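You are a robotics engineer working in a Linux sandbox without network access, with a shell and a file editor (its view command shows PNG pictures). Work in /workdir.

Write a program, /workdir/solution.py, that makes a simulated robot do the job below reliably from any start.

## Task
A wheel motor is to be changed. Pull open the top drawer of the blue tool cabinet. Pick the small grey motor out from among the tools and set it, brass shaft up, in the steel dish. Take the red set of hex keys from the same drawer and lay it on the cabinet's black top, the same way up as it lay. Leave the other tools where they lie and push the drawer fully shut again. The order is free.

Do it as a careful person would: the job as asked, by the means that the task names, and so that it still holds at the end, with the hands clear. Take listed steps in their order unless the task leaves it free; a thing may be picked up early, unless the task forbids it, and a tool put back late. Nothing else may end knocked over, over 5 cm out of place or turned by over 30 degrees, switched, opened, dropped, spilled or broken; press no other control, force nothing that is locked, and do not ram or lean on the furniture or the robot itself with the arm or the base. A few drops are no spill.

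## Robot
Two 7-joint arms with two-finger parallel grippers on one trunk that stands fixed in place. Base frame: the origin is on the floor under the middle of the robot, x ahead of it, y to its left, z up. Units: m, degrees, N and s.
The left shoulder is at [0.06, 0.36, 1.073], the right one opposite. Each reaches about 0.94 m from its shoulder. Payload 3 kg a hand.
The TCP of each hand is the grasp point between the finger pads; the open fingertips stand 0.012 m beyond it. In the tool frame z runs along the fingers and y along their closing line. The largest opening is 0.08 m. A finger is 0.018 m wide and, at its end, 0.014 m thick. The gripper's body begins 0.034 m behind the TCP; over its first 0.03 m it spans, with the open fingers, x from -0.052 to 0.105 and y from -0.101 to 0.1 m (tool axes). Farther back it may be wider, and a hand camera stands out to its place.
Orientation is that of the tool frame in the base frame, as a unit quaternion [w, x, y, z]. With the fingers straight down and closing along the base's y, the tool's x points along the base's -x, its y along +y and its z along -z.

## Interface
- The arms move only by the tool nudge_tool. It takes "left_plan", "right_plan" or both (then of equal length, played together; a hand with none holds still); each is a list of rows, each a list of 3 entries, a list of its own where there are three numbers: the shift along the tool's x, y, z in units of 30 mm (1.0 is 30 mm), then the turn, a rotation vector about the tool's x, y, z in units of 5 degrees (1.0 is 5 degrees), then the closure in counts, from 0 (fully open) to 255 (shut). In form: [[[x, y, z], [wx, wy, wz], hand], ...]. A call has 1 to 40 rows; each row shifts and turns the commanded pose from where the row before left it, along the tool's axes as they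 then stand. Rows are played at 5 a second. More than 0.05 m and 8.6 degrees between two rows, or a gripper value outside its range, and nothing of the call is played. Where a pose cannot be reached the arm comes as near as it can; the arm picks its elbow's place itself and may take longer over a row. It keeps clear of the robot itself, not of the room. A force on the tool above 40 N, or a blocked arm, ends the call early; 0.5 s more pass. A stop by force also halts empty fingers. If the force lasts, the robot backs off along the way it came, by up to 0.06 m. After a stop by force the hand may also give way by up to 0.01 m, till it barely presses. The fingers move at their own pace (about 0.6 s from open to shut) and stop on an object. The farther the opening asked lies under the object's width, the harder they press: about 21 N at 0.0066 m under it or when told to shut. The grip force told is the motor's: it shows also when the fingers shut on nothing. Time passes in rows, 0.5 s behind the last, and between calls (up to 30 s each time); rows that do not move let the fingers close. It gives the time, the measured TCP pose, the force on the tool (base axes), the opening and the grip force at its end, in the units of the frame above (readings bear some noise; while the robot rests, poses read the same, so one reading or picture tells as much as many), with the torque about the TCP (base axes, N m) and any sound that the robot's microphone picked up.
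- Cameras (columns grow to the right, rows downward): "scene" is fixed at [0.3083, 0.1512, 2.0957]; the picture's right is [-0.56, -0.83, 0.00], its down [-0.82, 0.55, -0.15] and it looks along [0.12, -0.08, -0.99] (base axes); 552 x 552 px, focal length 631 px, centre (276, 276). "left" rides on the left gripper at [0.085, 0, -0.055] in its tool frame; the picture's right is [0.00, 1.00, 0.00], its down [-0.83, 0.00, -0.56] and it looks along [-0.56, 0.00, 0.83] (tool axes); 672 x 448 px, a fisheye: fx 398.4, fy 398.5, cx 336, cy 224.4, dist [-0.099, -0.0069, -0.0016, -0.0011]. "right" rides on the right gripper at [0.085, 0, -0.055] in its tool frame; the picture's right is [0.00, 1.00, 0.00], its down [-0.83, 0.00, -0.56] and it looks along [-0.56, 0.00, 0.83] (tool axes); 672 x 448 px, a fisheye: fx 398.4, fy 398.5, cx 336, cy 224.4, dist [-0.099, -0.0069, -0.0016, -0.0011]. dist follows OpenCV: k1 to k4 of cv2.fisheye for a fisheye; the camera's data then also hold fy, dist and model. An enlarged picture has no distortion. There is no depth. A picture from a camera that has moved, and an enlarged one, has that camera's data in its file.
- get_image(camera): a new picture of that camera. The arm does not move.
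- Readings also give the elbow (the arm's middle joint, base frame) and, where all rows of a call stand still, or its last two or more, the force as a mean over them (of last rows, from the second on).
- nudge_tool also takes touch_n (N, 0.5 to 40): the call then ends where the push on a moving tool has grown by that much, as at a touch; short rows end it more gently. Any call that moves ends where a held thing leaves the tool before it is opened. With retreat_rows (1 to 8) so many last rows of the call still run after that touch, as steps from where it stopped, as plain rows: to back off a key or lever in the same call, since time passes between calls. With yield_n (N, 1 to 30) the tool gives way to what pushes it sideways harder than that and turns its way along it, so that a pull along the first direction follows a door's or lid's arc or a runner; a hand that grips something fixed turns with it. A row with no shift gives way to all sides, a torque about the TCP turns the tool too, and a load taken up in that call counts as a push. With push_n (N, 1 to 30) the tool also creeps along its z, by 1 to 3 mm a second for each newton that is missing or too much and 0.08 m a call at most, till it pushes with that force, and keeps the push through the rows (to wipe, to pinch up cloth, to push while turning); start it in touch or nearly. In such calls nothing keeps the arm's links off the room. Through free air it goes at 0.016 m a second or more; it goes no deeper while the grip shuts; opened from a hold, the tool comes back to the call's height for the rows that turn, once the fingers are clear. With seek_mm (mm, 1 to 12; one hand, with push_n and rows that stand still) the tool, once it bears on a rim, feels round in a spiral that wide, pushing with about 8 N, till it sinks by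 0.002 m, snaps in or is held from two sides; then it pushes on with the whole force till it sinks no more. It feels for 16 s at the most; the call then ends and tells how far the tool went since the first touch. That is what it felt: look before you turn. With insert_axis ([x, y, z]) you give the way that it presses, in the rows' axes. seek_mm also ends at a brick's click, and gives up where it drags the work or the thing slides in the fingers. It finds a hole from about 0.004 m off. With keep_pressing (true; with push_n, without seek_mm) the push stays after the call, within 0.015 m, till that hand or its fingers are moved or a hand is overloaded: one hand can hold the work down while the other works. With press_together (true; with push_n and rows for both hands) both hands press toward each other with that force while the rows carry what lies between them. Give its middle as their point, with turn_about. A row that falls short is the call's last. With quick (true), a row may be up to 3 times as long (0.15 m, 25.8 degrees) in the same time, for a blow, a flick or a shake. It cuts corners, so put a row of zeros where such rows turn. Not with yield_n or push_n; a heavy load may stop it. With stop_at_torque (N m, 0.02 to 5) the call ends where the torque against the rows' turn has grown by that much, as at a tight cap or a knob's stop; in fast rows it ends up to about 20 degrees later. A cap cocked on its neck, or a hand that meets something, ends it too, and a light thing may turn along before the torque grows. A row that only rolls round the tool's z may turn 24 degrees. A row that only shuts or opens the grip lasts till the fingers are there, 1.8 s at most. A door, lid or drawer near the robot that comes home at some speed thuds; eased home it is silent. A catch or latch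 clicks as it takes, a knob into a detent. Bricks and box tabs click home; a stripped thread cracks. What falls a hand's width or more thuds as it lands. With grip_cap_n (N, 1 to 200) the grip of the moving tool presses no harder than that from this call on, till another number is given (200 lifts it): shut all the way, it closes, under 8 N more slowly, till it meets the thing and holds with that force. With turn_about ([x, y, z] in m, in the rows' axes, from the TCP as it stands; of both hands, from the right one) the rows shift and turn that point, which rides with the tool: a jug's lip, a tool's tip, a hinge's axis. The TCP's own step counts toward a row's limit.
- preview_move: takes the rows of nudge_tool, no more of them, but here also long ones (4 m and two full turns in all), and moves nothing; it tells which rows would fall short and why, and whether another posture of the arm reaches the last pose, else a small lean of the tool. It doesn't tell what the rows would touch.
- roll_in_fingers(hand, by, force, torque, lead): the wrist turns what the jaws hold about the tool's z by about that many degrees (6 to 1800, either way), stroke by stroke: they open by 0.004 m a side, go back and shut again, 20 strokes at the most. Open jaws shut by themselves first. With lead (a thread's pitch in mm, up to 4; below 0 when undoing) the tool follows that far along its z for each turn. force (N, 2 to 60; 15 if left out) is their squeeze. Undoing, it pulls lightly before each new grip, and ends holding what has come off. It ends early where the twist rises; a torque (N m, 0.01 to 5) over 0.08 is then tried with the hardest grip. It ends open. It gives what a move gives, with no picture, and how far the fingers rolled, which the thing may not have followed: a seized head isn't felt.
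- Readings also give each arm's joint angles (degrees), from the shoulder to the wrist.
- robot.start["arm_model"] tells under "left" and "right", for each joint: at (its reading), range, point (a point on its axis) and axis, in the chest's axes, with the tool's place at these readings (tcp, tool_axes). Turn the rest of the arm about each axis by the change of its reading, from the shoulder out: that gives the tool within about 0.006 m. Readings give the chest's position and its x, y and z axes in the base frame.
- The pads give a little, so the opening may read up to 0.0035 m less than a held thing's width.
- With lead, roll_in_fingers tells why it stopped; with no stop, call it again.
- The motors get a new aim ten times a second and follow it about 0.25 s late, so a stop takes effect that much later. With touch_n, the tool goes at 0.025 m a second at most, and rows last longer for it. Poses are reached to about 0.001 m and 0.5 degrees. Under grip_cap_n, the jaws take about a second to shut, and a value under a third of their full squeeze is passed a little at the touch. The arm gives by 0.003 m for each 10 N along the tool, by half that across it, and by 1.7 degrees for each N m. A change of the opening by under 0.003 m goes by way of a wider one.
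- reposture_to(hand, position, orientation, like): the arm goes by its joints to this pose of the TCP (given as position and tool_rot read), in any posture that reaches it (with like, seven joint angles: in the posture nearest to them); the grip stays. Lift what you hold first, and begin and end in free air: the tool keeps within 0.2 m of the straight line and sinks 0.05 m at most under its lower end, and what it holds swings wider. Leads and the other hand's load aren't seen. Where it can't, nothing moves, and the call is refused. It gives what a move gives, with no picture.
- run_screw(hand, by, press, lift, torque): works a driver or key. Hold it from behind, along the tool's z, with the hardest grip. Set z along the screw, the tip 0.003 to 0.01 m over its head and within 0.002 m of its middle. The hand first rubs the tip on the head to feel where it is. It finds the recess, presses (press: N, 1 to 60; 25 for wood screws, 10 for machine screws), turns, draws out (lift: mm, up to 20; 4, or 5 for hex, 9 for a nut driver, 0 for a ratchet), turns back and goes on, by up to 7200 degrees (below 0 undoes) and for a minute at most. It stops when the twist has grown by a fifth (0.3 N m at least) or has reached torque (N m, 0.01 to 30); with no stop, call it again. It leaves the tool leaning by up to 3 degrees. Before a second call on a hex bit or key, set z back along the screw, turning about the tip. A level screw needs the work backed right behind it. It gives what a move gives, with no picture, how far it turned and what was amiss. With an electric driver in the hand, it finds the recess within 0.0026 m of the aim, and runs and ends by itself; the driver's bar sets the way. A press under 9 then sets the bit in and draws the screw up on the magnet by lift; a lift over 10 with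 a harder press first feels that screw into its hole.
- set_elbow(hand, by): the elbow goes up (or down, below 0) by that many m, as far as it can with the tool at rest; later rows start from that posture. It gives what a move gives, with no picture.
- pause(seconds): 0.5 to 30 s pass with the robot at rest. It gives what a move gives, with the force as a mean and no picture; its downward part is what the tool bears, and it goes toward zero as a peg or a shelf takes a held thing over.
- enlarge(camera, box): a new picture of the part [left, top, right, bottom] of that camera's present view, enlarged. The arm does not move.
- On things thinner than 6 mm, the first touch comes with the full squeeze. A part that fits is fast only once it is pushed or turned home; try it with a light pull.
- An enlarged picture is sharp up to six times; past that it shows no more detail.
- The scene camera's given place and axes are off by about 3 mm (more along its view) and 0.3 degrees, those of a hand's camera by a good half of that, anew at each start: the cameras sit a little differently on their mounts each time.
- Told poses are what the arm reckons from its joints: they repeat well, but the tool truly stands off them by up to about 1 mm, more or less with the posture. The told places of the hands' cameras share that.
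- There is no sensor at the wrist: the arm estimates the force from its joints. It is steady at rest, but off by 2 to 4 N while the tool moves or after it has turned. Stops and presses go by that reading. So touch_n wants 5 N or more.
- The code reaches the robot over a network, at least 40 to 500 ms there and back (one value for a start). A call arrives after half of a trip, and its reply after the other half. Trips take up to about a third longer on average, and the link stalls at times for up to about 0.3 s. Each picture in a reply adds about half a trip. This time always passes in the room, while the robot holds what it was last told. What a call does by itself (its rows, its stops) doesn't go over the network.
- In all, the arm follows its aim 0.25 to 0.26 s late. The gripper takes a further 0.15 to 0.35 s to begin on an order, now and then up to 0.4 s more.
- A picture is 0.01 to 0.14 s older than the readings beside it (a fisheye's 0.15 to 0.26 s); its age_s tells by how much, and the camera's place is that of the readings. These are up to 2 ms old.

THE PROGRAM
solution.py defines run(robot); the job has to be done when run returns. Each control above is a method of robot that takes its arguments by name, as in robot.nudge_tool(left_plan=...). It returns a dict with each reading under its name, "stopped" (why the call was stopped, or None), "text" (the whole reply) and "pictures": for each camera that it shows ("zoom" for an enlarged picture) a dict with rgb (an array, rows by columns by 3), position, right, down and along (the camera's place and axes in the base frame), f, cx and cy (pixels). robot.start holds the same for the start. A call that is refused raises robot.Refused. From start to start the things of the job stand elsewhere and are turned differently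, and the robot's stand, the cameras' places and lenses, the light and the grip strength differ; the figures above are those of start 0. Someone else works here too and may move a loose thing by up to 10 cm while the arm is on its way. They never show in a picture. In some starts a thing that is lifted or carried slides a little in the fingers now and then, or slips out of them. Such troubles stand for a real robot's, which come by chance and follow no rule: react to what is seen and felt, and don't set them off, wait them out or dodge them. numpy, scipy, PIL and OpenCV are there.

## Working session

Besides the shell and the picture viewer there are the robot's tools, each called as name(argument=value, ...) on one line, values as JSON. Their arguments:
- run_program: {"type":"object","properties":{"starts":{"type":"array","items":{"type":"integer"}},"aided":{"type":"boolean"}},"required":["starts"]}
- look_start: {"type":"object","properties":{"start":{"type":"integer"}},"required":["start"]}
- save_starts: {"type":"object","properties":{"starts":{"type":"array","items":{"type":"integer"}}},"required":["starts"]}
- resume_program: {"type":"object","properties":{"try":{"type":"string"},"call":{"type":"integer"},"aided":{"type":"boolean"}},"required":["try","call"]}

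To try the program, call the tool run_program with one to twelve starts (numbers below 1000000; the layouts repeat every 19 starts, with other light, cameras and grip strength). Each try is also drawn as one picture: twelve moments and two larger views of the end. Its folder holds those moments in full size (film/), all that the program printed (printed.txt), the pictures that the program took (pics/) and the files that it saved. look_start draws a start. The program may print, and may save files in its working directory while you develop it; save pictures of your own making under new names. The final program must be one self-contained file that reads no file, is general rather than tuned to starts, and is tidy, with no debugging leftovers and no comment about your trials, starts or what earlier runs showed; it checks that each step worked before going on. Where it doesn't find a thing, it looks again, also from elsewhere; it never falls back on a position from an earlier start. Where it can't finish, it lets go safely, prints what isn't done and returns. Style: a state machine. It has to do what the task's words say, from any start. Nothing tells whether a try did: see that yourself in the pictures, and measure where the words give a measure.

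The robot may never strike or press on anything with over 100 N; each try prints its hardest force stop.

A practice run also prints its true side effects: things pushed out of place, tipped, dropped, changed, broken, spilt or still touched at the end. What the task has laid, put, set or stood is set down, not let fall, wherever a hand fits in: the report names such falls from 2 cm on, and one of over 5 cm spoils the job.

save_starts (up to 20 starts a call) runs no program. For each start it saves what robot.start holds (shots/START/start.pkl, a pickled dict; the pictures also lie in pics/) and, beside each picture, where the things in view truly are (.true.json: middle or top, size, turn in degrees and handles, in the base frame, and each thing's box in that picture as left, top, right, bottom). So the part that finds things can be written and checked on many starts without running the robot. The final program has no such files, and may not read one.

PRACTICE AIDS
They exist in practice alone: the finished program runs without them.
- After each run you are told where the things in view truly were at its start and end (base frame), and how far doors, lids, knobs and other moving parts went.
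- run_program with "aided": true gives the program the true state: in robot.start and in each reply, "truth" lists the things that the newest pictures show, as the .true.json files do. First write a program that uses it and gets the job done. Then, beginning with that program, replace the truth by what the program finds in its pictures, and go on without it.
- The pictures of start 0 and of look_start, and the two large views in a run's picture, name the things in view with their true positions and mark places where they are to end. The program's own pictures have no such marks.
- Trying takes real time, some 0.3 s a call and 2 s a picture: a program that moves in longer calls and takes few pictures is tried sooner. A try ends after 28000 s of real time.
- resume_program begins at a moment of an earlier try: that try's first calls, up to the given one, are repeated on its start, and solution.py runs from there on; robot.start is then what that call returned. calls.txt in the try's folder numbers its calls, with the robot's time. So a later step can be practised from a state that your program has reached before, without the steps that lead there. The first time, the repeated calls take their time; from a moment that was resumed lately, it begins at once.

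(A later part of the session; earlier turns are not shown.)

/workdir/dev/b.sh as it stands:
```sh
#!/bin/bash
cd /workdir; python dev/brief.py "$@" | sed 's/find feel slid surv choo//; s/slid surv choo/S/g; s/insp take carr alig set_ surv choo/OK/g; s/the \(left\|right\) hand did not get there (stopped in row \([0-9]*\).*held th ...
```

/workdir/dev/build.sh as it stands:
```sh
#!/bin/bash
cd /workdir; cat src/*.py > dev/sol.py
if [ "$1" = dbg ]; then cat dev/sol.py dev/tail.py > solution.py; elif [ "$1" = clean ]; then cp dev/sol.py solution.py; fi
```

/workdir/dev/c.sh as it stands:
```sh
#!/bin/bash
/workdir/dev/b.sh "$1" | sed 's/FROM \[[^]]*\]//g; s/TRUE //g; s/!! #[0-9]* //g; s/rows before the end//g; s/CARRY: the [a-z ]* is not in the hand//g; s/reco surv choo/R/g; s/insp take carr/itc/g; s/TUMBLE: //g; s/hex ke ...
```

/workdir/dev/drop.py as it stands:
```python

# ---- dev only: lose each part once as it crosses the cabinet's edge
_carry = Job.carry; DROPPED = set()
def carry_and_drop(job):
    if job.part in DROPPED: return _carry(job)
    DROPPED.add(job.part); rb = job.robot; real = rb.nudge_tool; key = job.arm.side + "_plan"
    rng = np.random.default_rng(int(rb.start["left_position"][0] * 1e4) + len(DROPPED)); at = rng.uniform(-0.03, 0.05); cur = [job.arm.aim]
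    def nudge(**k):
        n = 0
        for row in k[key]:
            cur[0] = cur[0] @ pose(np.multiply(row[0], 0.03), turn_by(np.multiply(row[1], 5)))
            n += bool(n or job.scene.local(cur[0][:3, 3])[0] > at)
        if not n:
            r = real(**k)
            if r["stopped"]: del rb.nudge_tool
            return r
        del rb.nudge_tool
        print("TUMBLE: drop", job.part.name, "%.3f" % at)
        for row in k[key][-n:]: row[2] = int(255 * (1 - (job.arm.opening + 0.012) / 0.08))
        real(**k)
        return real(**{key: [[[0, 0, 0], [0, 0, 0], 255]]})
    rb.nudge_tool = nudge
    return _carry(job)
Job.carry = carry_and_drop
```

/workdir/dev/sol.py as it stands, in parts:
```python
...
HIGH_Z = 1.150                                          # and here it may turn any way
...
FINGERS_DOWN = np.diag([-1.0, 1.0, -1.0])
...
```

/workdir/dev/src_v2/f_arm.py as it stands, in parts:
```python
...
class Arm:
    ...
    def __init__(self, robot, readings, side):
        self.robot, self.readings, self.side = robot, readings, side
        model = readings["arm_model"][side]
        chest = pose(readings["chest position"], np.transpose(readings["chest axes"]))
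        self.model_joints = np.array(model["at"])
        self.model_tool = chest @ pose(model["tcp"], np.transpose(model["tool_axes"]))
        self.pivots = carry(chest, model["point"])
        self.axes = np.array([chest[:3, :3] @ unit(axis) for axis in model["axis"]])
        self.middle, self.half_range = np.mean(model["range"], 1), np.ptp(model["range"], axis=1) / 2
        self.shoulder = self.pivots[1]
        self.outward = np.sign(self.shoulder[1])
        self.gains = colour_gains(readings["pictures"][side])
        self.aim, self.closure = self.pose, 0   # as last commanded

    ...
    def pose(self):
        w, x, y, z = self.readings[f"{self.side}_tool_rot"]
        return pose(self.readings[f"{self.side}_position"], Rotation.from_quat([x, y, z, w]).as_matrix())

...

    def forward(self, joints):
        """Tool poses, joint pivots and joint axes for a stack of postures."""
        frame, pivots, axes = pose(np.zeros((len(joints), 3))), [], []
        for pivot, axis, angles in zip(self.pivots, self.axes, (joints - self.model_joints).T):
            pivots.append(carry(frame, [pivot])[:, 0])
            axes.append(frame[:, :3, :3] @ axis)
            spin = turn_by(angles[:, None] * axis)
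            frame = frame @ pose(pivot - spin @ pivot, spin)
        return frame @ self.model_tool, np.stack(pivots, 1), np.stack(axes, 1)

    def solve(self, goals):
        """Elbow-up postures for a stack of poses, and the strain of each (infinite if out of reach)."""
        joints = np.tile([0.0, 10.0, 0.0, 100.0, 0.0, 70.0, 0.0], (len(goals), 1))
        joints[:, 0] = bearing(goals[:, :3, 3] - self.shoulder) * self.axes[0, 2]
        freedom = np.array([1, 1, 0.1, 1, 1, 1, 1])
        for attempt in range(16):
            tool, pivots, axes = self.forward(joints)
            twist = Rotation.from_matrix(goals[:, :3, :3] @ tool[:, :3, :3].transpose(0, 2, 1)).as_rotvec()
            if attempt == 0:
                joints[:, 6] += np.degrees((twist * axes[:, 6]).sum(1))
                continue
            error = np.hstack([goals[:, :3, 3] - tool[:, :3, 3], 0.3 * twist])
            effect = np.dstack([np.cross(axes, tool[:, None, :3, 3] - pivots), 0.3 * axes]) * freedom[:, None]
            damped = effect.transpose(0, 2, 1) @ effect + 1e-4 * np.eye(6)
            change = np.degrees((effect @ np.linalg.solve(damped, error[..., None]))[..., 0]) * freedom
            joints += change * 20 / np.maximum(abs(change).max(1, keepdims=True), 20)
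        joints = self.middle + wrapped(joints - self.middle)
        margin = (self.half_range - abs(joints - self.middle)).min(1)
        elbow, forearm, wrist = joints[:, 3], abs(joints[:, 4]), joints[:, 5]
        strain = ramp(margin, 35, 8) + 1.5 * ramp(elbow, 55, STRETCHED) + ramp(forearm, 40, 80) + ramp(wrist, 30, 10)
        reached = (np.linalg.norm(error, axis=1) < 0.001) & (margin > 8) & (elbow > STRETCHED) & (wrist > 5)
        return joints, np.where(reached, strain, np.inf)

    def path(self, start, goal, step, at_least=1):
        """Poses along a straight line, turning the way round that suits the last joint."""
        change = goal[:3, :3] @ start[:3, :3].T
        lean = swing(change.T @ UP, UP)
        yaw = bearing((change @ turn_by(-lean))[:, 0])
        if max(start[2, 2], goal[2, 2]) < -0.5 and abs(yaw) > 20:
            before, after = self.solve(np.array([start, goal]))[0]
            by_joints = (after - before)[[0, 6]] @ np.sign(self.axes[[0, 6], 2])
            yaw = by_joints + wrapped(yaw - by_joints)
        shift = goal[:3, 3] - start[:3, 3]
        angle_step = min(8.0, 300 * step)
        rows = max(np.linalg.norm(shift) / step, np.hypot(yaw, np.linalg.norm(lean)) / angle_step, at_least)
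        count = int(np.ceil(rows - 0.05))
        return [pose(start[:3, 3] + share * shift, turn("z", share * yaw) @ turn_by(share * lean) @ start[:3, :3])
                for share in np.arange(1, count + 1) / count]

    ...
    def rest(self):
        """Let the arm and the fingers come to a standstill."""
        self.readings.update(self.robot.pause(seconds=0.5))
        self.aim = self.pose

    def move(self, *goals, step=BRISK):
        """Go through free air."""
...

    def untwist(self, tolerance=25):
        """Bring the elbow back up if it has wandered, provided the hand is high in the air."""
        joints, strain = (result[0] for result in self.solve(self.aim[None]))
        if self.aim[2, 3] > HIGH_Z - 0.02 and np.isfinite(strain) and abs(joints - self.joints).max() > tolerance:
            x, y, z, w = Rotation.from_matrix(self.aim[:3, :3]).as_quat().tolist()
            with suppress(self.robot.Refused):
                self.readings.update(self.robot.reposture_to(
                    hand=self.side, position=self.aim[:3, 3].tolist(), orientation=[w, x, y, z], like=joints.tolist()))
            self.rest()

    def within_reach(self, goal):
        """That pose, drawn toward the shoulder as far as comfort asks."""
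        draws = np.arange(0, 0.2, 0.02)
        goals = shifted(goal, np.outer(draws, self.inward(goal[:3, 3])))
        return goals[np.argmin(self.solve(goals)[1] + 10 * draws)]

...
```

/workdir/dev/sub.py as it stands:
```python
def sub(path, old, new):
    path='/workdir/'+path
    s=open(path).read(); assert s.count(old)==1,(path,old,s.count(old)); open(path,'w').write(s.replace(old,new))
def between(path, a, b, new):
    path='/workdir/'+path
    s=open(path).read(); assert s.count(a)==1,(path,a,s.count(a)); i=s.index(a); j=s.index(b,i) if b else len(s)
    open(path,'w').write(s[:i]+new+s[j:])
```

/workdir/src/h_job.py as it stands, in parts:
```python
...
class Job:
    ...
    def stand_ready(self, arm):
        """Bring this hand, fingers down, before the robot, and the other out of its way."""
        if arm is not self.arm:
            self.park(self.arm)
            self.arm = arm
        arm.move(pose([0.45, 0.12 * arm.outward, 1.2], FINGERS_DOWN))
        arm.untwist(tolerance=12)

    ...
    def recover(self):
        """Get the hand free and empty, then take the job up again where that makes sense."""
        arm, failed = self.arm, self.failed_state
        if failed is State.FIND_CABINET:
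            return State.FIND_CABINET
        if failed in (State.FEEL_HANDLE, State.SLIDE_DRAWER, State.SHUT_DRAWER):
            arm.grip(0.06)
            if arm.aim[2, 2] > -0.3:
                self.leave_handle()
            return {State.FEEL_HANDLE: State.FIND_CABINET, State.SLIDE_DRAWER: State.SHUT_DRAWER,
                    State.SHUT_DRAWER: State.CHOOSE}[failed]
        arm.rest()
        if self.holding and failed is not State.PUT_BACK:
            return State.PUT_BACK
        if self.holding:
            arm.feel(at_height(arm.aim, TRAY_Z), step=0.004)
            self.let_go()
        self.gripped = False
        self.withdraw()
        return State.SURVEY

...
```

```bash
cd /workdir && cat src/c_vision.py src/e_scene.py
```

```text
# ---------------------------------------------------------------- pictures

PAINTS = ("dark", "green", "red", "yellow", "blue", "white", "steel")
CERTAIN, SURE, PLAUSIBLE = 0.7, 0.55, 0.25  # qualities of a fit
GLIMPSE = 3e-4                # m^2; less of a thing than this tells nothing
MAT_COLOUR = (41, 36, 30)     # as a well exposed camera shows it
LEVELS = np.arange(256)       # of a pixel, and the light that each stands for (sRGB)
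LIGHT = np.where(LEVELS > 10, ((LEVELS / 255 + 0.055) / 1.055) ** 2.4, LEVELS / 255 / 12.92)


def colour_gains(picture):
    """Factors that even out a camera's exposure and colour cast, by the black top in a picture."""
    view = View(picture, np.ones(3))
    colours = view.rgb[view.open > 0]
    grey = colours.mean(1)
    black = colours[(grey <= 1.8 * np.percentile(grey, 8)) & (colours[:, 2] <= 1.15 * colours[:, 0])]
    return np.interp(MAT_COLOUR, LEVELS, LIGHT) / np.interp(np.median(black, 0).clip(1), LEVELS, LIGHT)


class View:
    """One picture with its camera. `blind` lists convex bodies that block part of it."""

    def __init__(self, picture, gains, blind=()):
        self.camera = picture
        self.origin = np.array(picture["position"], float)
        self.axes = Rotation.from_matrix(
            np.column_stack([picture[key] for key in ("right", "down", "along")])).as_matrix()
        evened = np.interp(LIGHT[:, None] * gains, LIGHT, LEVELS).astype(np.float32)
        self.rgb = cv2.GaussianBlur(evened[np.asarray(picture["rgb"]), [0, 1, 2]], (0, 0), 0.7)
        self.open = np.full(self.rgb.shape[:2], 255, np.uint8)
        if picture.get("model") == "fisheye":
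            rows, columns = np.indices(self.open.shape)
            self.open[np.hypot(columns - picture["cx"], rows - picture["cy"]) > 0.88 * picture["f"]] = 0
        for body in blind:
            self.blot(self.open, body, border=12)
        grey = self.rgb.mean(2)[self.open > 0]
        dull = grey[(grey > 18) & (grey < 85)]
        self.black = float(np.median(dull)) if dull.size else 40.0

    def blot(self, image, body, border):
        """Set to zero the pixels that show a convex body, and so many round it."""
        outline = cv2.convexHull(self.project(body).astype(np.int32))
        cv2.fillConvexPoly(image, outline, 0)
        cv2.polylines(image, [outline], True, 0, 2 * border)

    def without(self, body):
        """The same view with a convex body blacked out."""
        other = copy(self)
        other.rgb = self.rgb.copy()
        self.blot(other.rgb, body, border=5)
        return other

    def project(self, points):
        camera = self.camera
        x, y, z = np.moveaxis((points - self.origin) @ self.axes, -1, 0)
        if camera.get("model") == "fisheye":
            off = np.maximum(np.hypot(x, y), 1e-9)
            angle = np.minimum(np.arctan2(off, z), 1.3)
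            scale = angle * np.polyval([*camera["dist"][::-1], 1.0], angle ** 2) / off
        else:
            scale = 1 / np.maximum(z, 1e-3)
        return np.stack([camera["cx"] + camera["f"] * x * scale,
                         camera["cy"] + camera.get("fy", camera["f"]) * y * scale], -1)

    def sample(self, grid):
        """Colours seen at a two-dimensional grid of points, and which of them are in sight."""
        pixels = self.project(grid).astype(np.float32)
        return (cv2.remap(self.rgb, pixels, None, cv2.INTER_LINEAR),
                cv2.remap(self.open, pixels, None, cv2.INTER_NEAREST) > 0)

    def paints(self, grid):
        """How much each point looks like each paint (0 to 1), and which points are in sight."""
        rgb, seen = self.sample(grid)
        r, g, b = np.moveaxis(np.log(rgb + 8), -1, 0)
        light = rgb.mean(-1) / self.black
        lit = ramp(rgb.max(-1), 14, 24)
        found = {
            "green": ramp(g - (r + b) / 2, 0.10, 0.22) * ramp(g - r, -0.10, 0.0) * ramp(light, 4.5, 3.5) * lit,
            "red": ramp(r + b - 2 * g, 0.15, 0.35) * ramp(r - g, 0.35, 0.60) * lit,
            "yellow": ramp(g - b, 0.40, 0.60) * ramp(r - g, 0.0, 0.12) * ramp(light, 0.9, 1.4),
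            "blue": ramp(b - r, 0.03, 0.25) * ramp(b - g, -0.03, 0.08) * lit,
            "white": ramp(light, 2.2, 3.2) * ramp(r - b, 0.8, 0.55),
            "steel": ramp(light, 1.6, 2.2) * ramp(b - r, 0.45, 0.25),
        }
        return {paint: share * seen for paint, share in found.items()}, seen


class Patch:
    """The part of a view round one place, ready to be compared with a shape."""
    SIZE = 150

    def __init__(self, view, centre, half_width, relief=None):
        self.origin = view.origin
        along = unit(centre - view.origin)
        right = unit(np.cross(view.axes[:, 1], along))
        self.axes = np.column_stack([right, np.cross(along, right), along])
        ticks = np.linspace(-half_width, half_width, self.SIZE)
        grid = centre + ticks[None, :, None] * self.axes[:, 0] + ticks[:, None, None] * self.axes[:, 1]
        self.cell = ticks[1] - ticks[0]
        self.focal = np.linalg.norm(centre - view.origin) / self.cell
        found, seen = view.paints(grid)
        if relief is not None:
            seen &= ~relief.hides(view.origin, grid, centre[2] + 0.025)
        votes = {paint: 1.6 * share - 0.6 for paint, share in found.items()}
        votes["green"] = np.maximum(votes["green"], 0.8 * found["white"] - 0.6)  # glare on the board
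        self.votes = np.stack([votes.get(paint, 0.0) * seen for paint in PAINTS], -1).astype(np.float32).ravel()
        self.seen = seen.ravel()

    def compare(self, shape, frame):
        """Summed votes for the shape in this pose, and the painted area in sight (both m^2)."""
        eye = (self.origin - frame[:3, 3]) @ frame[:3, :3]
        local = (carry(frame, shape.corners) - self.origin) @ self.axes
        pixels = local[:, :2] / np.maximum(local[:, 2:], 0.01) * self.focal + (self.SIZE - 1) / 2
        pixels = np.round(pixels * 16).astype(np.int32)
        drawing = np.zeros((self.SIZE, self.SIZE), np.uint8)
        for paint, span in shape.far_to_near(eye):
            cv2.fillConvexPoly(drawing, cv2.convexHull(pixels[span]), PAINTS.index(paint), shift=4)
        painted = np.flatnonzero(drawing.ravel() > 0)
        votes = self.votes[painted * len(PAINTS) + drawing.ravel()[painted]].sum()
        return np.array([votes, np.count_nonzero(self.seen[painted])]) * self.cell ** 2


@dataclass
class Sighting:
    pose: np.ndarray
    score: float    # m^2 of agreeing picture
    area: float     # m^2 in sight, which is the best possible score

    @property
    def quality(self):
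        return self.score / max(self.area, GLIMPSE)

    @property
    def merit(self):
        return self.score * abs(self.quality)


def judge(shape, patches, frame):
    return Sighting(frame, *sum(patch.compare(shape, frame) for patch in patches))


def settle(shape, patches, frame, shifts, turns, steps=(4, 2, 1, 0.5)):
    """Climb to the pose that fits best, shifting and turning along the given axes only."""
    per_mm = np.degrees(0.001 / shape.radius)
    moves = [(0.001 * np.asarray(axis), np.zeros(3)) for axis in shifts]
    moves += [(np.zeros(3), per_mm * np.asarray(axis)) for axis in turns]
    best = judge(shape, patches, frame)
    for step in steps:
        trials = [(size * shift, turn_by(size * spin)) for shift, spin in moves for size in (step, -step)]
        for _ in range(12):
            before = best
            for shift, spin in trials:
                trial = judge(shape, patches, pose(best.pose[:3, 3] + shift, spin @ best.pose[:3, :3]))
                if trial.score > best.score:
                    best = trial
            if best is before:
                break
    return best


def settle_level(shape, patches, frame, steps=(4, 2, 1, 0.5)):
    return settle(shape, patches, frame, turn("z", bearing(frame[:3, 0])).T[:2], [UP], steps)


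def patches_round(shape, views, centre, relief):
    return [Patch(view, np.array(centre), shape.radius + 0.028, relief) for view in views]


def fit_lying(shape, patches, spot, support, rest):
    """The best pose near a spot for the shape lying one way up."""
    rough = [judge(shape, patches, shape.resting(rest, *spot[:2], yaw, support)) for yaw in range(0, 360, 20)]
    rough.sort(key=lambda sighting: -sighting.score)
    finer = [settle_level(shape, patches, sighting.pose, (6, 3)) for sighting in rough[:6]]
    return settle_level(shape, patches, max(finer, key=lambda sighting: sighting.score).pose, (2, 1, 0.5))


def fit_held(shape, view, tool, hold):
    """How a thing sits in the fingers now, in the tool frame; it may have sunk or swung there."""
    starts = [tool @ pose([0, 0, 0], turn("y", angle)) @ shifted(hold, -sunk * tool[2, :3])
              for sunk in (0.0, 0.008) for angle in range(-60, 61, 10)]
    patches = patches_round(shape, [view], (tool @ hold)[:3, 3], None)
    starts.sort(key=lambda frame: -judge(shape, patches, frame).merit)
    fits = [settle(shape, patches, frame, tool[:3, :3].T, tool[:3, 1:3].T) for frame in starts[:4]]
    best = max(fits, key=lambda sighting: sighting.merit)
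    if best.quality < SURE or near(best.pose, tool @ hold, 0.012, 15):
        return hold
    return np.linalg.inv(tool) @ at_height(best.pose, min(best.pose[2, 3], (tool @ hold)[2, 3]))


def peaks(image, count, spacing):
    """Row, column and value of the highest peaks of an image."""
    image = image.astype(np.float32)
    for _ in range(count):
        _, value, _, (column, row) = cv2.minMaxLoc(image)
        yield row, column, value
        cv2.circle(image, (column, row), int(spacing), -1.0, -1)


def likely_spots(shape, views, area, rest):
    """Where the shape's first paint shows most, at the height that it has with that way up."""
    paint, corners = shape.pieces[0]
    grid = area.grid(carry(shape.resting(rest, 0, 0, 0, area.z), corners)[:, 2].mean(), cell=0.003)
    width = int(min(1.5 * shape.radius, 0.085) / 0.003) | 1
    disc = cv2.getStructuringElement(cv2.MORPH_ELLIPSE, (width, width)).astype(np.float32)
    heat = cv2.filter2D(sum(view.paints(grid)[0][paint] for view in views), -1, disc / disc.sum(),
                        borderType=cv2.BORDER_CONSTANT)
    heat = cv2.GaussianBlur(heat, (0, 0), width / 6) * (area.inset(grid) > 0.01)
    return [grid[row, column] for row, column, value in peaks(heat, min(2 + len(views), 5), width) if value > 0.015]


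def find(shape, views, area, relief=None):
    """Search a level area for the shape, lying any way up; None if nothing there looks like it."""
    best = None
    for rest in shape.rests if views else ():
        for spot in likely_spots(shape, views, area, rest):
            if best and best.quality > CERTAIN and np.linalg.norm(spot - best.pose[:3, 3]) > 2 * shape.radius:
                continue
            sighting = fit_lying(shape, patches_round(shape, views, spot, relief), spot, area.support(spot), rest)
            middle = sighting.pose[:3, 3]
            possible = area.inset(middle) > 0.008 and area.support(middle) == area.support(spot)
            if possible and (best is None or sighting.merit > best.merit):
                best = sighting
    return best if best and best.quality > PLAUSIBLE else None


def find_dish(views, area):
    """The dish's pose, or None. It mirrors its surroundings, so only its rim is looked for."""
    cell, sides = 0.001, 48
    grid = area.grid(DISH_RIM_Z - 0.0015, cell)
    contrast = in_sight = 0
    for view in views:
        rgb, seen = view.sample(grid)
        light = np.where(seen, np.log(rgb[..., :2].mean(-1) + 8), np.nan)
        for outward in drum(1 / cell, (0,), sides=sides)[:, :2]:
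            rim, beyond = (np.roll(light, -np.round(outward * radius).astype(int), (0, 1))
                           for radius in (DISH_RADIUS - 0.001, DISH_RADIUS + 0.003))
            contrast += np.nan_to_num(np.tanh(2.5 * (rim - beyond)))
            in_sight += np.isfinite(rim - beyond)
    row, column, quality = next(peaks(cv2.GaussianBlur(contrast / np.maximum(in_sight, sides / 2), (0, 0), 0.8), 1, 1))
    return at_height(pose(grid[row, column]), DISH_RIM_Z) if quality > 0.45 else None




def painted(views, grid, paints):
    """Where on a grid all the views that have it in sight show one of these paints."""
    shown, denied = np.zeros((2,) + grid.shape[:2], bool)
    for view in views:
        found, seen = view.paints(grid)
        mask = np.max([found[paint] for paint in paints], 0) > 0.5
        shown |= mask
        denied |= seen & (cv2.dilate(mask.astype(np.uint8), np.ones((3, 3), np.uint8)) == 0)
    return (shown & ~denied).astype(np.uint8)


def blobs(mask, grid, least_width, bridge=1):
    """The grid points of each blob that is so many cells wide, after bridging gaps along v."""
    mask = cv2.morphologyEx(mask, cv2.MORPH_OPEN, np.ones((least_width, least_width), np.uint8))
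    mask = cv2.morphologyEx(mask, cv2.MORPH_CLOSE, np.ones((1, bridge), np.uint8))
    count, labels = cv2.connectedComponents(mask)
    return [grid[labels == label] for label in range(1, count)]


class Scene:
    """What is known of the cabinet and the things in and on it."""

    def __init__(self, cabinet):
        self.cabinet = cabinet
        self.travel = 0.0   # of the top drawer
        self.poses = {}     # by shape, of the things whose place is known
        self.others = []    # (height, footprint) of everything else
        self.ways_up = {MOTOR: UP}  # each part's own direction that is to point up in the end

    @property
    def tray(self):
        return Area(self.cabinet, (TRAY_U - self.travel, CASE_U[0] + 0.02), TRAY_V, TRAY_Z)

    @property
    def top(self):
        dish = self.poses.get(DISH)
        return Area(self.cabinet, MAT_U, MAT_V, MAT_Z, None if dish is None else dish[:3, 3])

    def local(self, points):
        return carry(np.linalg.inv(self.cabinet), points)

    def relief(self, without=None):
        relief = Relief(self.cabinet, self.travel)
        for z, footprint in self.others:
            relief.add(z, footprint)
        for shape, frame in self.poses.items():
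            if shape is DISH:
                relief.add_dish(frame)
            elif shape is not without:
                relief.add_shape(shape, frame)
        return relief

    def survey(self, top_views, tray_views):
        """Forget where things were and find them in these pictures; tell whether that left no doubt."""
        self.poses, self.others = {}, []
        bare = self.relief()
        sure = self.sight_dish(top_views)
        self.sight_pliers(tray_views, bare)
        tray_views = self.blank(tray_views, PLIERS)
        for shape in (KEYS, MOTOR, TAPE):
            sightings = [find(shape, tray_views, self.tray, bare),
                         find(shape, top_views, self.top) if shape is not TAPE else None]
            best = max(filter(None, sightings), key=lambda sighting: sighting.merit, default=None)
            if best is not None:
                self.poses[shape] = best.pose
                top_views, tray_views = (self.blank(views, shape) for views in (top_views, tray_views))
            if shape is not TAPE and (best is None or best.quality < SURE or tilt(best.pose) > 15):
                sure = False
        self.map_others(self.blank(top_views, DISH), tray_views)
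        return sure

    def sight_dish(self, views):
        """Note where the dish is, if these pictures show it."""
        frame = find_dish(views, Area(self.cabinet, (0.0, CASE_U[1] + 0.03), CASE_V + 0.03, MAT_Z))
        if frame is not None:
            self.poses[DISH] = frame
        return frame is not None

    def sight_pliers(self, views, relief):
        """Note where the pliers lie, so that their two red handles are not taken for the key set."""
        pliers = find(PLIERS, views, self.tray, relief)
        if pliers and pliers.quality > SURE:
            spot = pliers.pose[:3, 3]
            patches = patches_round(KEYS, views, spot, relief)
            if all(fit_lying(KEYS, patches, spot, TRAY_Z, rest).merit < pliers.merit for rest in KEYS.rests):
                self.poses[PLIERS] = pliers.pose

    def blank(self, views, shape):
        if shape not in self.poses:
            return views
        return [view.without(carry(self.poses[shape], shape.corners)) for view in views]

    def map_others(self, top_views, tray_views):
        margin = 6  # cells along the edges, where rims and walls show
        grid = self.top.grid(MAT_Z + 0.01, 0.003)[margin:-margin, margin:-margin]
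        self.others += [(BINDER_Z, blob) for blob in blobs(painted(top_views, grid, ["blue"]), grid, 10)]
        self.others += [(ODDMENTS_Z, blob) for blob in blobs(
            painted(top_views, grid, ["steel", "red", "green"]), grid, 4)]
        if tray_views:
            grid = self.tray.grid(TRAY_Z + 0.018, 0.003)[margin:-margin, margin:-margin]
            handles = blobs(painted(tray_views, grid, ["red", "yellow"]), grid, 3, bridge=25)
            metal = blobs(painted(tray_views, grid, ["white"]), grid, 2, bridge=5)
            self.others += [(TOOLS_Z, blob) for blob in handles + metal]

    def resight(self, shape, view, distance, angle):
        """The thing's pose by a new picture (the known one if out of sight); None if it has moved by more."""
        frame = self.poses[shape]
        patches = patches_round(shape, [view], frame[:3, 3], self.relief(without=shape))
        if judge(shape, patches, frame).area < 2 * GLIMPSE:
            return frame
        twins = np.array([frame, frame @ pose([0, 0, 0], turn("z", 180))])  # from afar, its ends look alike
        sighting = max((settle_level(shape, patches, twin) for twin in twins), key=lambda one: one.merit)
        stayed = sighting.quality > PLAUSIBLE and near(twins, sighting.pose, distance, angle).any()
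        return sighting.pose if stayed else None

    def spare_travel(self, parts):
        """How far the drawer could go in, and still leave the hand room round those of these parts that it holds."""
        depths = [u for u, _, z in (self.local(self.poses[part][:3, 3]) for part in parts) if z < MAT_Z]
        return min(ROOMY_U - max(depths), self.travel - LEAST_PULL) if depths else 0.0

    def way_up(self, part):
        """The part's own direction that points up now."""
        return self.poses[part][2, :3]

    def is_tipped(self, part):
        return part in self.ways_up and part.regrasps(self.way_up(part), self.ways_up[part]) > 0

    def is_placed(self, part):
        """Whether the motor stands in the dish, or the key set lies on the top, the right way up."""
        frame = self.poses.get(part)
        if frame is None or self.is_tipped(part) or frame[2, 3] < MAT_Z:
            return False
        in_dish = self.top.support(frame[:3, 3]) == DISH_FLOOR_Z
        return in_dish if part is MOTOR else not in_dish and self.top.inset(carry(frame, part.corners)).min() > 0
```

```bash
cd /workdir && python - <<'E'
import sys; sys.path.insert(0,'dev')
from sub import *
sub('src/f_arm.py', '''        self.gains = colour_gains''', '''        self.ready = pose([0.45, 0.12 * self.outward, 1.2], FINGERS_DOWN)
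        self.gains = colour_gains''')
sub('src/f_arm.py', '''        margin = (self.half_range - abs(joints - self.middle)).min(1)
''', '''        margin = self.margin(joints)
''')
sub('src/f_arm.py', '''    def forward(self, joints):''', '''    def margin(self, joints):
        """How far the joint nearest to its stop is from it."""
        return (self.half_range - abs(joints - self.middle)).min(-1)

    def forward(self, joints):''')
sub('src/f_arm.py', "if max(start[2, 2], goal[2, 2]) < -0.5 and abs(yaw) > 20:", "if max(start[2, 2], goal[2, 2]) < -0.2 and abs(yaw) > 20:")
between('src/f_arm.py', '''    def untwist(self, tolerance=25):''', '''    def within_reach''', '''    def reposture(self, goal, tolerance):
        """Go by the joints to the elbow-up posture for a pose, provided the hand is high in the air."""
        joints, strain = (result[0] for result in self.solve(goal[None]))
        if self.aim[2, 3] > HIGH_Z - 0.03 and np.isfinite(strain) and abs(joints - self.joints).max() > tolerance:
            x, y, z, w = Rotation.from_matrix(goal[:3, :3]).as_quat().tolist()
            with suppress(self.robot.Refused):
                self.readings.update(self.robot.reposture_to(
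                    hand=self.side, position=goal[:3, 3].tolist(), orientation=[w, x, y, z], like=joints.tolist()))
            self.rest()

    def untwist(self, tolerance=25):
        """Bring the elbow back up if it has wandered."""
        self.reposture(self.aim, tolerance)

    def unjam(self):
        """Go back to the ready pose if a joint has run into its stop."""
        if self.margin(self.joints) < 3:
            self.reposture(self.ready, 0)

''')
sub('src/h_job.py', "        arm.move(pose([0.45, 0.12 * arm.outward, 1.2], FINGERS_DOWN))\n", "        arm.move(arm.ready)\n")
sub('src/h_job.py', '''        arm, failed = self.arm, self.failed_state
''', '''        arm, failed = self.arm, self.failed_state
        arm.unjam()
''')
E
sed -n '/def recover/,/def finish/p' src/h_job.py; cat src/d_cabinet.py
```

```text
    def recover(self):
        """Get the hand free and empty, then take the job up again where that makes sense."""
        arm, failed = self.arm, self.failed_state
        arm.unjam()
        if failed is State.FIND_CABINET:
            return State.FIND_CABINET
        if failed in (State.FEEL_HANDLE, State.SLIDE_DRAWER, State.SHUT_DRAWER):
            arm.grip(0.06)
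            if arm.aim[2, 2] > -0.3:
                self.leave_handle()
            return {State.FEEL_HANDLE: State.FIND_CABINET, State.SLIDE_DRAWER: State.SHUT_DRAWER,
                    State.SHUT_DRAWER: State.CHOOSE}[failed]
        arm.rest()
        if self.holding and failed is not State.PUT_BACK:
            return State.PUT_BACK
        if self.holding:
            arm.feel(at_height(arm.aim, TRAY_Z), step=0.004)
            self.let_go()
        self.gripped = False
        self.withdraw()
        return State.SURVEY

    def finish(self):
# ---------------------------------------------------------------- the cabinet

@dataclass
class Area:
    """A level rectangle in the cabinet's frame on which things lie."""
    cabinet: np.ndarray
    us: tuple
    half_width: float
    z: float
    dish: np.ndarray = None

    def grid(self, z, cell):
        us, vs = np.arange(*self.us, cell), np.arange(-self.half_width, self.half_width, cell)
        return carry(self.cabinet, np.stack(np.broadcast_arrays(us[:, None], vs[None], z), -1))

    def inset(self, points):
        """How far inside the edges points lie."""
        u, v, _ = np.moveaxis(carry(np.linalg.inv(self.cabinet), points), -1, 0)
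        return np.minimum(np.minimum(u - self.us[0], self.us[1] - u), self.half_width - abs(v))

    def support(self, point):
        in_dish = self.dish is not None and np.linalg.norm(point[:2] - self.dish[:2]) < DISH_RADIUS
        return DISH_FLOOR_Z if in_dish else self.z


def guess_cabinet(view):
    """A rough frame of the cabinet: the dark rectangle in a blue border."""
    cell, best = 0.005, (-np.inf, None)
    rows, columns = round((MAT_U[1] - MAT_U[0]) / cell), round(2 * MAT_V / cell)
    inside = np.pad(np.ones((rows, columns), np.float32), 3)
    for yaw in range(-24, 25, 3):
        area = Area(pose([0, 0, 0], turn("z", yaw)), (0.25, 1.45), 0.9, MAT_Z)
        grid = area.grid(RIM_Z, cell)
        rgb, seen = view.sample(grid)
        blue = view.paints(grid)[0]["blue"].astype(np.float32)
        dark = ((rgb.mean(-1) < 1.6 * view.black) * seen * (1 - blue)).astype(np.float32)
        score = (cv2.matchTemplate(dark, inside / inside.sum(), cv2.TM_CCORR)
                 + cv2.matchTemplate(blue, (1 - inside) / (1 - inside).sum(), cv2.TM_CCORR))
        row, column, value = next(peaks(score, 1, 1))
        if value > best[0]:
            corner = grid[row + 3, column + 3] * [1, 1, 0]
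            best = value, pose(corner + turn("z", yaw) @ [-MAT_U[0], MAT_V, 0], turn("z", yaw))
    return best[1]


def find_cabinet(view):
    """The cabinet's frame, from the edges between its black top and blue rim; None if unsure."""
    frame = guess_cabinet(view)
    across = np.arange(-0.016, 0.016, 0.0005)
    for _ in range(2):
        eye = carry(np.linalg.inv(frame), view.origin)
        marks = []
        for axis, level, outward in ((0, MAT_U[0], -1), (0, MAT_U[1], 1), (1, -MAT_V, -1), (1, MAT_V, 1)):
            low, high = MAT_U if axis else (-MAT_V, MAT_V)
            grid = np.zeros((50, len(across), 3))
            grid[..., axis] = level + outward * across
            grid[..., 1 - axis] = np.linspace(low + 0.02, high - 0.02, 50)[:, None]
            grid[..., 2] = RIM_Z if (eye[axis] - level) * outward > 0 else MAT_Z
            rgb, seen = view.sample(carry(frame, grid))
            blueness = rgb[..., 2] - rgb[..., 0]
            for line, values in zip(grid[seen.all(1)], blueness[seen.all(1)]):
                base = np.median(values[:10])
                if base < 4 and values.max() > max(base + 12, 6):
                    marks.append((line[np.argmax(values > (base + values.max()) / 2)], axis, level))
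        if len(marks) < 40:
            return None
        points, axes, levels = (np.array(column) for column in zip(*marks))
        weights = np.where(levels == MAT_U[1], 0.3, 1.0)

        def misfit(change):
            local = (points - [change[0], change[1], 0]) @ turn("z", change[2])
            return (local[np.arange(len(axes)), axes] - levels) * weights

        fit = least_squares(misfit, np.zeros(3), loss="soft_l1", f_scale=0.001, x_scale=[1, 1, 200])
        frame = frame @ pose([fit.x[0], fit.x[1], 0], turn("z", fit.x[2]))
    agree = abs(fit.fun) < 0.004
    return frame if (agree & (levels == MAT_U[0])).sum() >= 25 and (agree & (axes == 1)).sum() >= 15 else None


class Relief:
    """What stands in and on the cabinet, as footprints by height."""
    CELL, CORNER, SHAPE = 0.0015, np.array([-0.54, -0.51]), (740, 680)

    def __init__(self, cabinet, travel):
        self.to_local = np.linalg.inv(cabinet)
        self.masks, self.distances = {}, {}
        blocks = [(TRAY_Z, (-travel, CASE_U[0]), (-CASE_V, CASE_V)),
                  (WALL_Z, (PANEL_U[0] - travel, TRAY_U - travel), (-TRAY_V, TRAY_V)),
                  (PANEL_Z, (-travel, PANEL_U[1] - travel), (-CASE_V, CASE_V)),
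                  (MAT_Z, CASE_U, (-CASE_V, CASE_V)),
                  (RIM_Z, (CASE_U[0], MAT_U[0]), (-CASE_V, CASE_V))]
        for side in (-1, 1):
            blocks += [(WALL_Z, (PANEL_U[0] - travel, CASE_U[0]), (side * TRAY_V, side * (TRAY_V + 0.02))),
                       (RIM_Z, CASE_U, (side * MAT_V, side * CASE_V))]
        for z, us, vs in blocks:
            self.add(z, carry(cabinet, box(us, vs, (z,))))

    def cells(self, points):
        return (carry(self.to_local, points)[..., :2] - self.CORNER) / self.CELL

    def index(self, points):
        cells = np.clip(np.round(self.cells(points)).astype(int), 0, np.array(self.SHAPE) - 1)
        return cells[..., 0] * self.SHAPE[1] + cells[..., 1]

    def add(self, z, points):
        """Add the convex footprint of some points, standing up to height z."""
        mask = self.masks.setdefault(round(z, 3), np.zeros(self.SHAPE, np.uint8))
        outline = cv2.convexHull(np.round(self.cells(points)[:, ::-1] * 16).astype(np.int32))
        cv2.fillConvexPoly(mask, outline, 1, shift=4)
        self.distances.pop(round(z, 3), None)

    def add_dish(self, frame):
        rings = [carry(frame, drum(DISH_RADIUS - inset, (0.0,), sides=24)) for inset in (0.011, 0.005, 0.0)]
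        self.add(DISH_FLOOR_Z, rings[0])
        for index in range(24):
            for z, band in (((DISH_FLOOR_Z + DISH_RIM_Z) / 2, rings[:2]), (DISH_RIM_Z, rings[1:])):
                self.add(z, np.vstack([ring[[index - 1, index]] for ring in band]))

    def add_shape(self, shape, frame):
        points = carry(frame, shape.corners)
        top = points[:, 2].max()
        for drop, below in ((0.0, 0.009), (0.007, 0.018), (0.016, 1.0)):
            self.add(top - drop, points[points[:, 2] > top - below])

    def hides(self, eye, points, above):
        """Which points are hidden from the eye by something higher than `above`."""
        hidden = np.zeros(points.shape[:-1], bool)
        for z, mask in self.masks.items():
            if above < z < eye[2]:
                share = (eye[2] - z) / np.maximum(eye[2] - points[..., 2:], 1e-3)
                hidden |= mask.ravel()[self.index(eye + (points - eye) * share)] > 0
        return hidden

    def clearance(self, points, above=0.0, up_to=np.inf, limit=0.05):
        """Least distance of each set of points from all that has its top between these heights."""
        index, heights = self.index(points), points[..., 2].astype(np.float32)
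        least, lowest = np.full(points.shape[:-2], limit), max(above, heights.min() - limit)
        for z, mask in self.masks.items():
            if not lowest < z <= up_to:
                continue
            if z not in self.distances:
                outside, inside = (cv2.distanceTransform(m, cv2.DIST_L2, 5) for m in (1 - mask, mask))
                self.distances[z] = (outside - inside).ravel() * np.float32(self.CELL)
            beside, over = self.distances[z][index], heights - np.float32(z)
            apart = np.where((beside > 0) & (over > 0), np.hypot(beside, over), np.maximum(beside, over))
            least = np.minimum(least, apart.min(-1))
        return least
```

```bash
cd /workdir && dev/build.sh dbg && cat dev/drop.py >> solution.py && sed -i 's/goal\[2, 2\]) < -0.2 and/goal[2, 2]) < -0.5 and/' solution.py && python -c "import ast;ast.parse(open('solution.py').read())"
```

```text
(no output)
```

run_program(starts=[21], aided=true)

```text
start 21: the program ran to its end; ended at 935 s after 355 calls; force stops 0; side effects: hex key set tipped; hex key set was dropped, not set down; motor was dropped, not set down; picture: runs/034_start21/film.png
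truly, at the start (base frame, m): top tool cabinet drawer middle [0.761, 0.0, 0.872], slid to 0.0 (shut 0.0, open 0.375); weigh dish top [0.724, 0.005, 0.971], turned 13.0 degrees; tool cabinet top top [0.86, 0.0, 0.96], turned -90.0 degrees; weighing dish middle [0.724, 0.005, 0.977], turned 13.0 degrees; ring binder middle [0.92, 0.28, 1.119], turned -90.0 degrees
truly, at the end (base frame, m): top tool cabinet drawer middle [0.761, 0.0, 0.872], slid to -0.0 (shut 0.0, open 0.375); spare wheel motor middle [0.724, 0.004, 0.984], turned -60.0 degrees; weigh dish top [0.724, 0.005, 0.971], turned 13.0 degrees; hex key set middle [0.987, -0.181, 0.866], turned 147.0 degrees; tool cabinet top top [0.86, 0.0, 0.96], turned -90.0 degrees
truly, parts that move: top tool cabinet drawer slides from 0 (shut) to 375 (open) mm: 0 at the start, 0 to 360.6 on the way, -0 at the end; second tool cabinet drawer slides from 0 (shut) to 375 (open) mm: 0 at the start, 0 to 0 on the way, 0 at the end; third tool cabinet drawer slides from 0 (shut) to 375 (open) mm: 0 at the start, 0 to 0 on the way, 0 at the end; fourth tool cabinet drawer slides from 0 (shut) to 375 (open) mm: 0 at the start, 0 to 0 on the way, 0 at the end; motor shaft turns from 0 (shut) to 360 (open) degrees: -0 at the start, -31.5 to 0.5 on the way, -31 at the end
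```

```bash
cd /workdir && dev/c.sh '034*' 1800; grep -v '^    #' runs/034_start21/log.txt | cut -c1-170 | tail -42
```

```text
034_start21 itc drop keys 0.025 #42 hex key [0.626, -0.181, 0.866] yaw 147.0 tilt 180 R itc drop motor -0.022 [#89 'thud'] #89 spare w [0.611, -0.018, 0.872] yaw 50.0 tilt 140 R drag #127 spare w [0.607, -0.018, 0.872] yaw 50.0 tilt 140 surv choo drag surv choo OK itc alig set_ surv choo OK END Not done: the keys does not lie right way up on the top.

  place: [ 0.729 -0.246  0.979] cost 7.4
== align
  seen: dish [-1. -1.] 0 t0/0 | hex  [-1. -2.] -0 t180/180 | moto [-3. -4.] -17 t87/13 | tape [-2. -1.] -1 t0/1 cpu 0.1
  place: [ 0.729 -0.246  0.979] cost 6.9
== set_down
        TRUE spare w [0.726, -0.242, 0.977] yaw -59.0 tilt 13 in hand [2. 0. 4.]
        TRUE spare w [0.723, -0.239, 0.973] yaw -59.0 tilt 0 in hand [ 2. -1. 10.]
== survey
  seen: dish [-1. -1.] 0 t0/0 | hex  [-1. -2.] -0 t180/180 | moto [-2. -1.] 1 t0/0 | tape [-2. -1.] -0 t0/1 cpu 30.2
  cabinet err [ 0.1 -4.5] yaw -0.19 travel 0.3606 0.3605
== choose
  grasp: motor right cost 0.2 [ 0.724 -0.239  0.977] w 0.0455 op 0.060 hold [0.004 0.    0.003]
== inspect
  seen: dish [-1. -1.] 0 t0/0 | hex  [-1. -2.] -0 t180/180 | moto [ 2. -1.] 1 t0/0 | tape [-2. -1.] -0 t0/1 cpu 0.6
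  grasp: motor right cost 0.2 [ 0.727 -0.239  0.977] w 0.0455 op 0.060 hold [0.004 0.    0.003]
== take
        TRUE spare w [0.724, -0.24, 0.992] yaw -58.0 tilt 0 in hand [4. 0. 4.]
== carry
        TRUE spare w [0.723, 0.005, 1.028] yaw -60.0 tilt 0 in hand [ 3. -0.  3.]
  place: [0.725 0.006 0.988] cost 0.0
== align
  seen: dish [-0. -2.] 0 t0/0 | hex  [-1. -2.] -0 t180/180 | moto [   2. -245.] 2 t0/0 | tape [-2. -1.] -0 t0/1 cpu 0.2
  place: [0.726 0.005 0.988] cost 0.0
== set_down
        TRUE spare w [0.723, 0.003, 1.029] yaw -60.0 tilt 0 in hand [4. 0. 3.]
        TRUE spare w [0.724, 0.004, 0.984] yaw -60.0 tilt 1 in hand [3. 1. 4.]
== survey
  seen: dish [-1. -1.] 0 t0/0 | hex  [-0. -3.] -1 t180/180 | moto [-1. -1.] 0 t0/0 | tape [-2. -1.] 0 t0/1 cpu 27.8
  cabinet err [ 0.1 -4.5] yaw -0.19 travel 0.3606 0.3605
== choose
  grasp: motor right cost 0.2 [ 0.727 -0.239  0.977] w 0.0455 op 0.060 hold [0.004 0.    0.003]
== shut_drawer
        TRUE hex key [0.937, -0.181, 0.866] yaw 147.0 tilt 180 FROM [0.626, -0.181, 0.866]
        TRUE hex key [0.987, -0.181, 0.866] yaw 147.0 tilt 180 FROM [0.937, -0.181, 0.866]
  cabinet err [-0.4 -4.5] yaw -0.19 travel -0.0004 -0.0
== survey
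  seen: dish [-1. -1.] 0 t0/0 | moto [-1. -2.] 0 t0/0 cpu 7.6
  cabinet err [-0.4 -4.5] yaw -0.19 travel -0.0004 -0.0
== choose
  grasp: motor right cost 0.2 [ 0.727 -0.239  0.977] w 0.0455 op 0.060 hold [0.004 0.    0.003]
== finish
Not done: the hex key set does not lie right way up on the top.
```

```bash
cd /workdir && grep -n "== drag_free" -A14 runs/034_start21/log.txt | cut -c1-230 | head -44; grep -n "== slide" -A14 runs/034_start21/log.txt | grep cabinet; grep "seen:" runs/034_start21/log.txt | head -1; grep -m3 "grasp:" runs/034_start21/log.txt
```

```text
129:== drag_free
130-    #120 319s nudge l n5 [0.4497, 0.12, 1.199] ypr 0 1 -0 F [1.2, -1.2, 2.2] op 0.0798 0.1 J [14, -20, 15, 120, 5, 78, 27]  
131-    #121 321s repos l n0 [0.45, 0.12, 1.1995] ypr 0 0 -0 F [1.5, -0.2, 0.8] op 0.0798 0.0 J [32, -19, 0, 120, 0, 79, 32]  
132-    #123 323s nudge l n1 [0.4501, 0.12, 1.1996] ypr 0 0 -0 F [0.4, -0.6, 0.9] op 0.0 28.0 J [32, -19, 0, 120, 0, 79, 32]  
133-    #124 330s nudge l n28 [0.6101, -0.0119, 0.9695] ypr 180 -45 0 F [2.7, -2.4, 5.8] op 0.0 28.2 J [38, 19, -4, 117, -77, 23, -78]  
134-    #125 336s nudge l n28 T6 [0.61, -0.0118, 0.9102] ypr -180 -45 -0 F [-0.7, 1.1, 0.9] op 0.0 27.7 J [39, 25, -5, 115, -87, 22, -66] STOP stopped in row 28 (left hand): the force on the tool changed by as much as was asked; t
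135-    #126 337s nudge l n1 [0.6101, -0.0118, 0.9101] ypr -180 -45 -0 F [-1.1, 2.2, 4.7] op 0.0 28.0 J [39, 25, -6, 115, -87, 22, -66]  
136-    #127 342s nudge l n23 T12 [0.5253, 0.0226, 0.9091] ypr -180 -45 -0 F [1.9, -1.4, -1.8] op 0.0 27.9 J [42, 14, -5, 131, -97, 24, -54]  
137-        TRUE spare w [0.607, -0.018, 0.872] yaw 50.0 tilt 140 FROM [0.611, -0.018, 0.872]
138-    #128 345s nudge l n10 [0.5261, 0.0226, 1.1509] ypr 180 -45 -0 F [1.0, -0.9, -1.5] op 0.0 27.6 J [42, -11, -3, 130, -52, 35, -103]  
139-== survey
140-    #129 350s nudge l n23 [0.4475, -0.0437, 1.2012] ypr -0 -20 0 F [0.7, 0.3, -5.5] op 0.0801 0.1 J [46, 10, -6, 85, 14, 100, 41]  
141-    #131 get_image {'camera': 'left'}
142-    #132 354s nudge l n5 [0.447, 0.1349, 1.1991] ypr -0 -20 0 F [-0.1, -0.3, -4.1] op 0.0801 0.1 J [38, -9, -11, 107, 7, 99, 27]  
143-    #134 get_image {'camera': 'left'}
--
162:== drag_free
163-    #156 432s nudge l n5 [0.4501, 0.1202, 1.1991] ypr -0 1 0 F [-1.6, 1.2, -3.7] op 0.0801 0.0 J [24, -19, 7, 120, 2, 78, 30]  
164-    #157 434s nudge l n1 [0.45, 0.1205, 1.199] ypr -0 0 0 F [-2.7, 0.4, -4.6] op 0.0 31.6 J [24, -19, 7, 120, 2, 79, 30]  
165-    #158 440s nudge l n27 [0.6122, -0.0117, 0.9703] ypr 180 -31 0 F [0.7, -0.3, -2.4] op 0.0 31.5 J [30, 19, 5, 116, -45, 26, -108]  
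166-    #159 446s nudge l n28 T6 [0.6132, -0.0117, 0.911] ypr 180 -30 0 F [0.1, 0.2, 0.5] op 0.0 31.6 J [32, 25, 2, 115, -52, 21, -101] STOP stopped in row 27 (left hand): the force on the tool changed by as much as was asked; the
167-    #160 447s nudge l n1 [0.6133, -0.0116, 0.9109] ypr -180 -30 0 F [0.3, 1.2, 4.0] op 0.0 31.7 J [32, 25, 2, 115, -52, 21, -101]  
168-    #161 452s nudge l n23 T12 [0.5232, -0.0118, 0.9109] ypr 180 -31 0 F [0.8, -1.5, 3.8] op 0.0 31.8 J [37, 16, 1, 128, -60, 21, -87]  
169-        TRUE spare w [0.517, -0.019, 0.872] yaw 52.0 tilt 140 in hand [-25.   7.  30.]
170-    #162 455s nudge l n10 [0.5227, -0.0119, 1.151] ypr 180 -30 0 F [-1.3, -0.9, -1.4] op 0.0 31.1 J [35, -6, 7, 121, -28, 45, -121]  
171-== survey
172-    #163 460s nudge l n23 [0.4474, -0.0442, 1.2007] ypr -0 -20 0 F [-3.5, -1.1, -4.5] op 0.0801 0.0 J [38, 10, 4, 85, 13, 100, 42]  
173-    #165 get_image {'camera': 'left'}
174-    #166 463s nudge l n5 [0.448, 0.136, 1.1991] ypr -0 -20 -0 F [-2.4, 0.5, -2.9] op 0.0801 0.0 J [29, -9, -3, 107, 8, 99, 26]  
175-    #168 get_image {'camera': 'left'}
176-    #169 467s nudge l n5 [0.5681, 0.0561, 1.2512] ypr 0 15 0 F [-4.1, -0.9, -1.7] op 0.0801 0.0 J [31, -2, 2, 98, -9, 72, 35]  
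25-  cabinet err [ 0.  -4.5] yaw -0.19 travel 0.3606 0.3606
  seen: dish [-0. -1.] 0 t0/0 | hex  [-0. -3.] 0 t0/0 | moto [-2. -3.] -1 t0/0 | tape [-2. -1.] -1 t0/1 cpu 6.3
  grasp: hex key set right cost 0.7 [ 0.468 -0.188  0.87 ] w 0.036 op 0.051 hold [ 0.    -0.     0.004]
  grasp: hex key set right cost 0.5 [ 0.47  -0.187  0.87 ] w 0.036 op 0.051 hold [0.    0.    0.004]
  grasp: motor left cost 4.8 [ 0.363 -0.251  0.891] w 0.008 op 0.023 hold [-0.003  0.     0.026]
```

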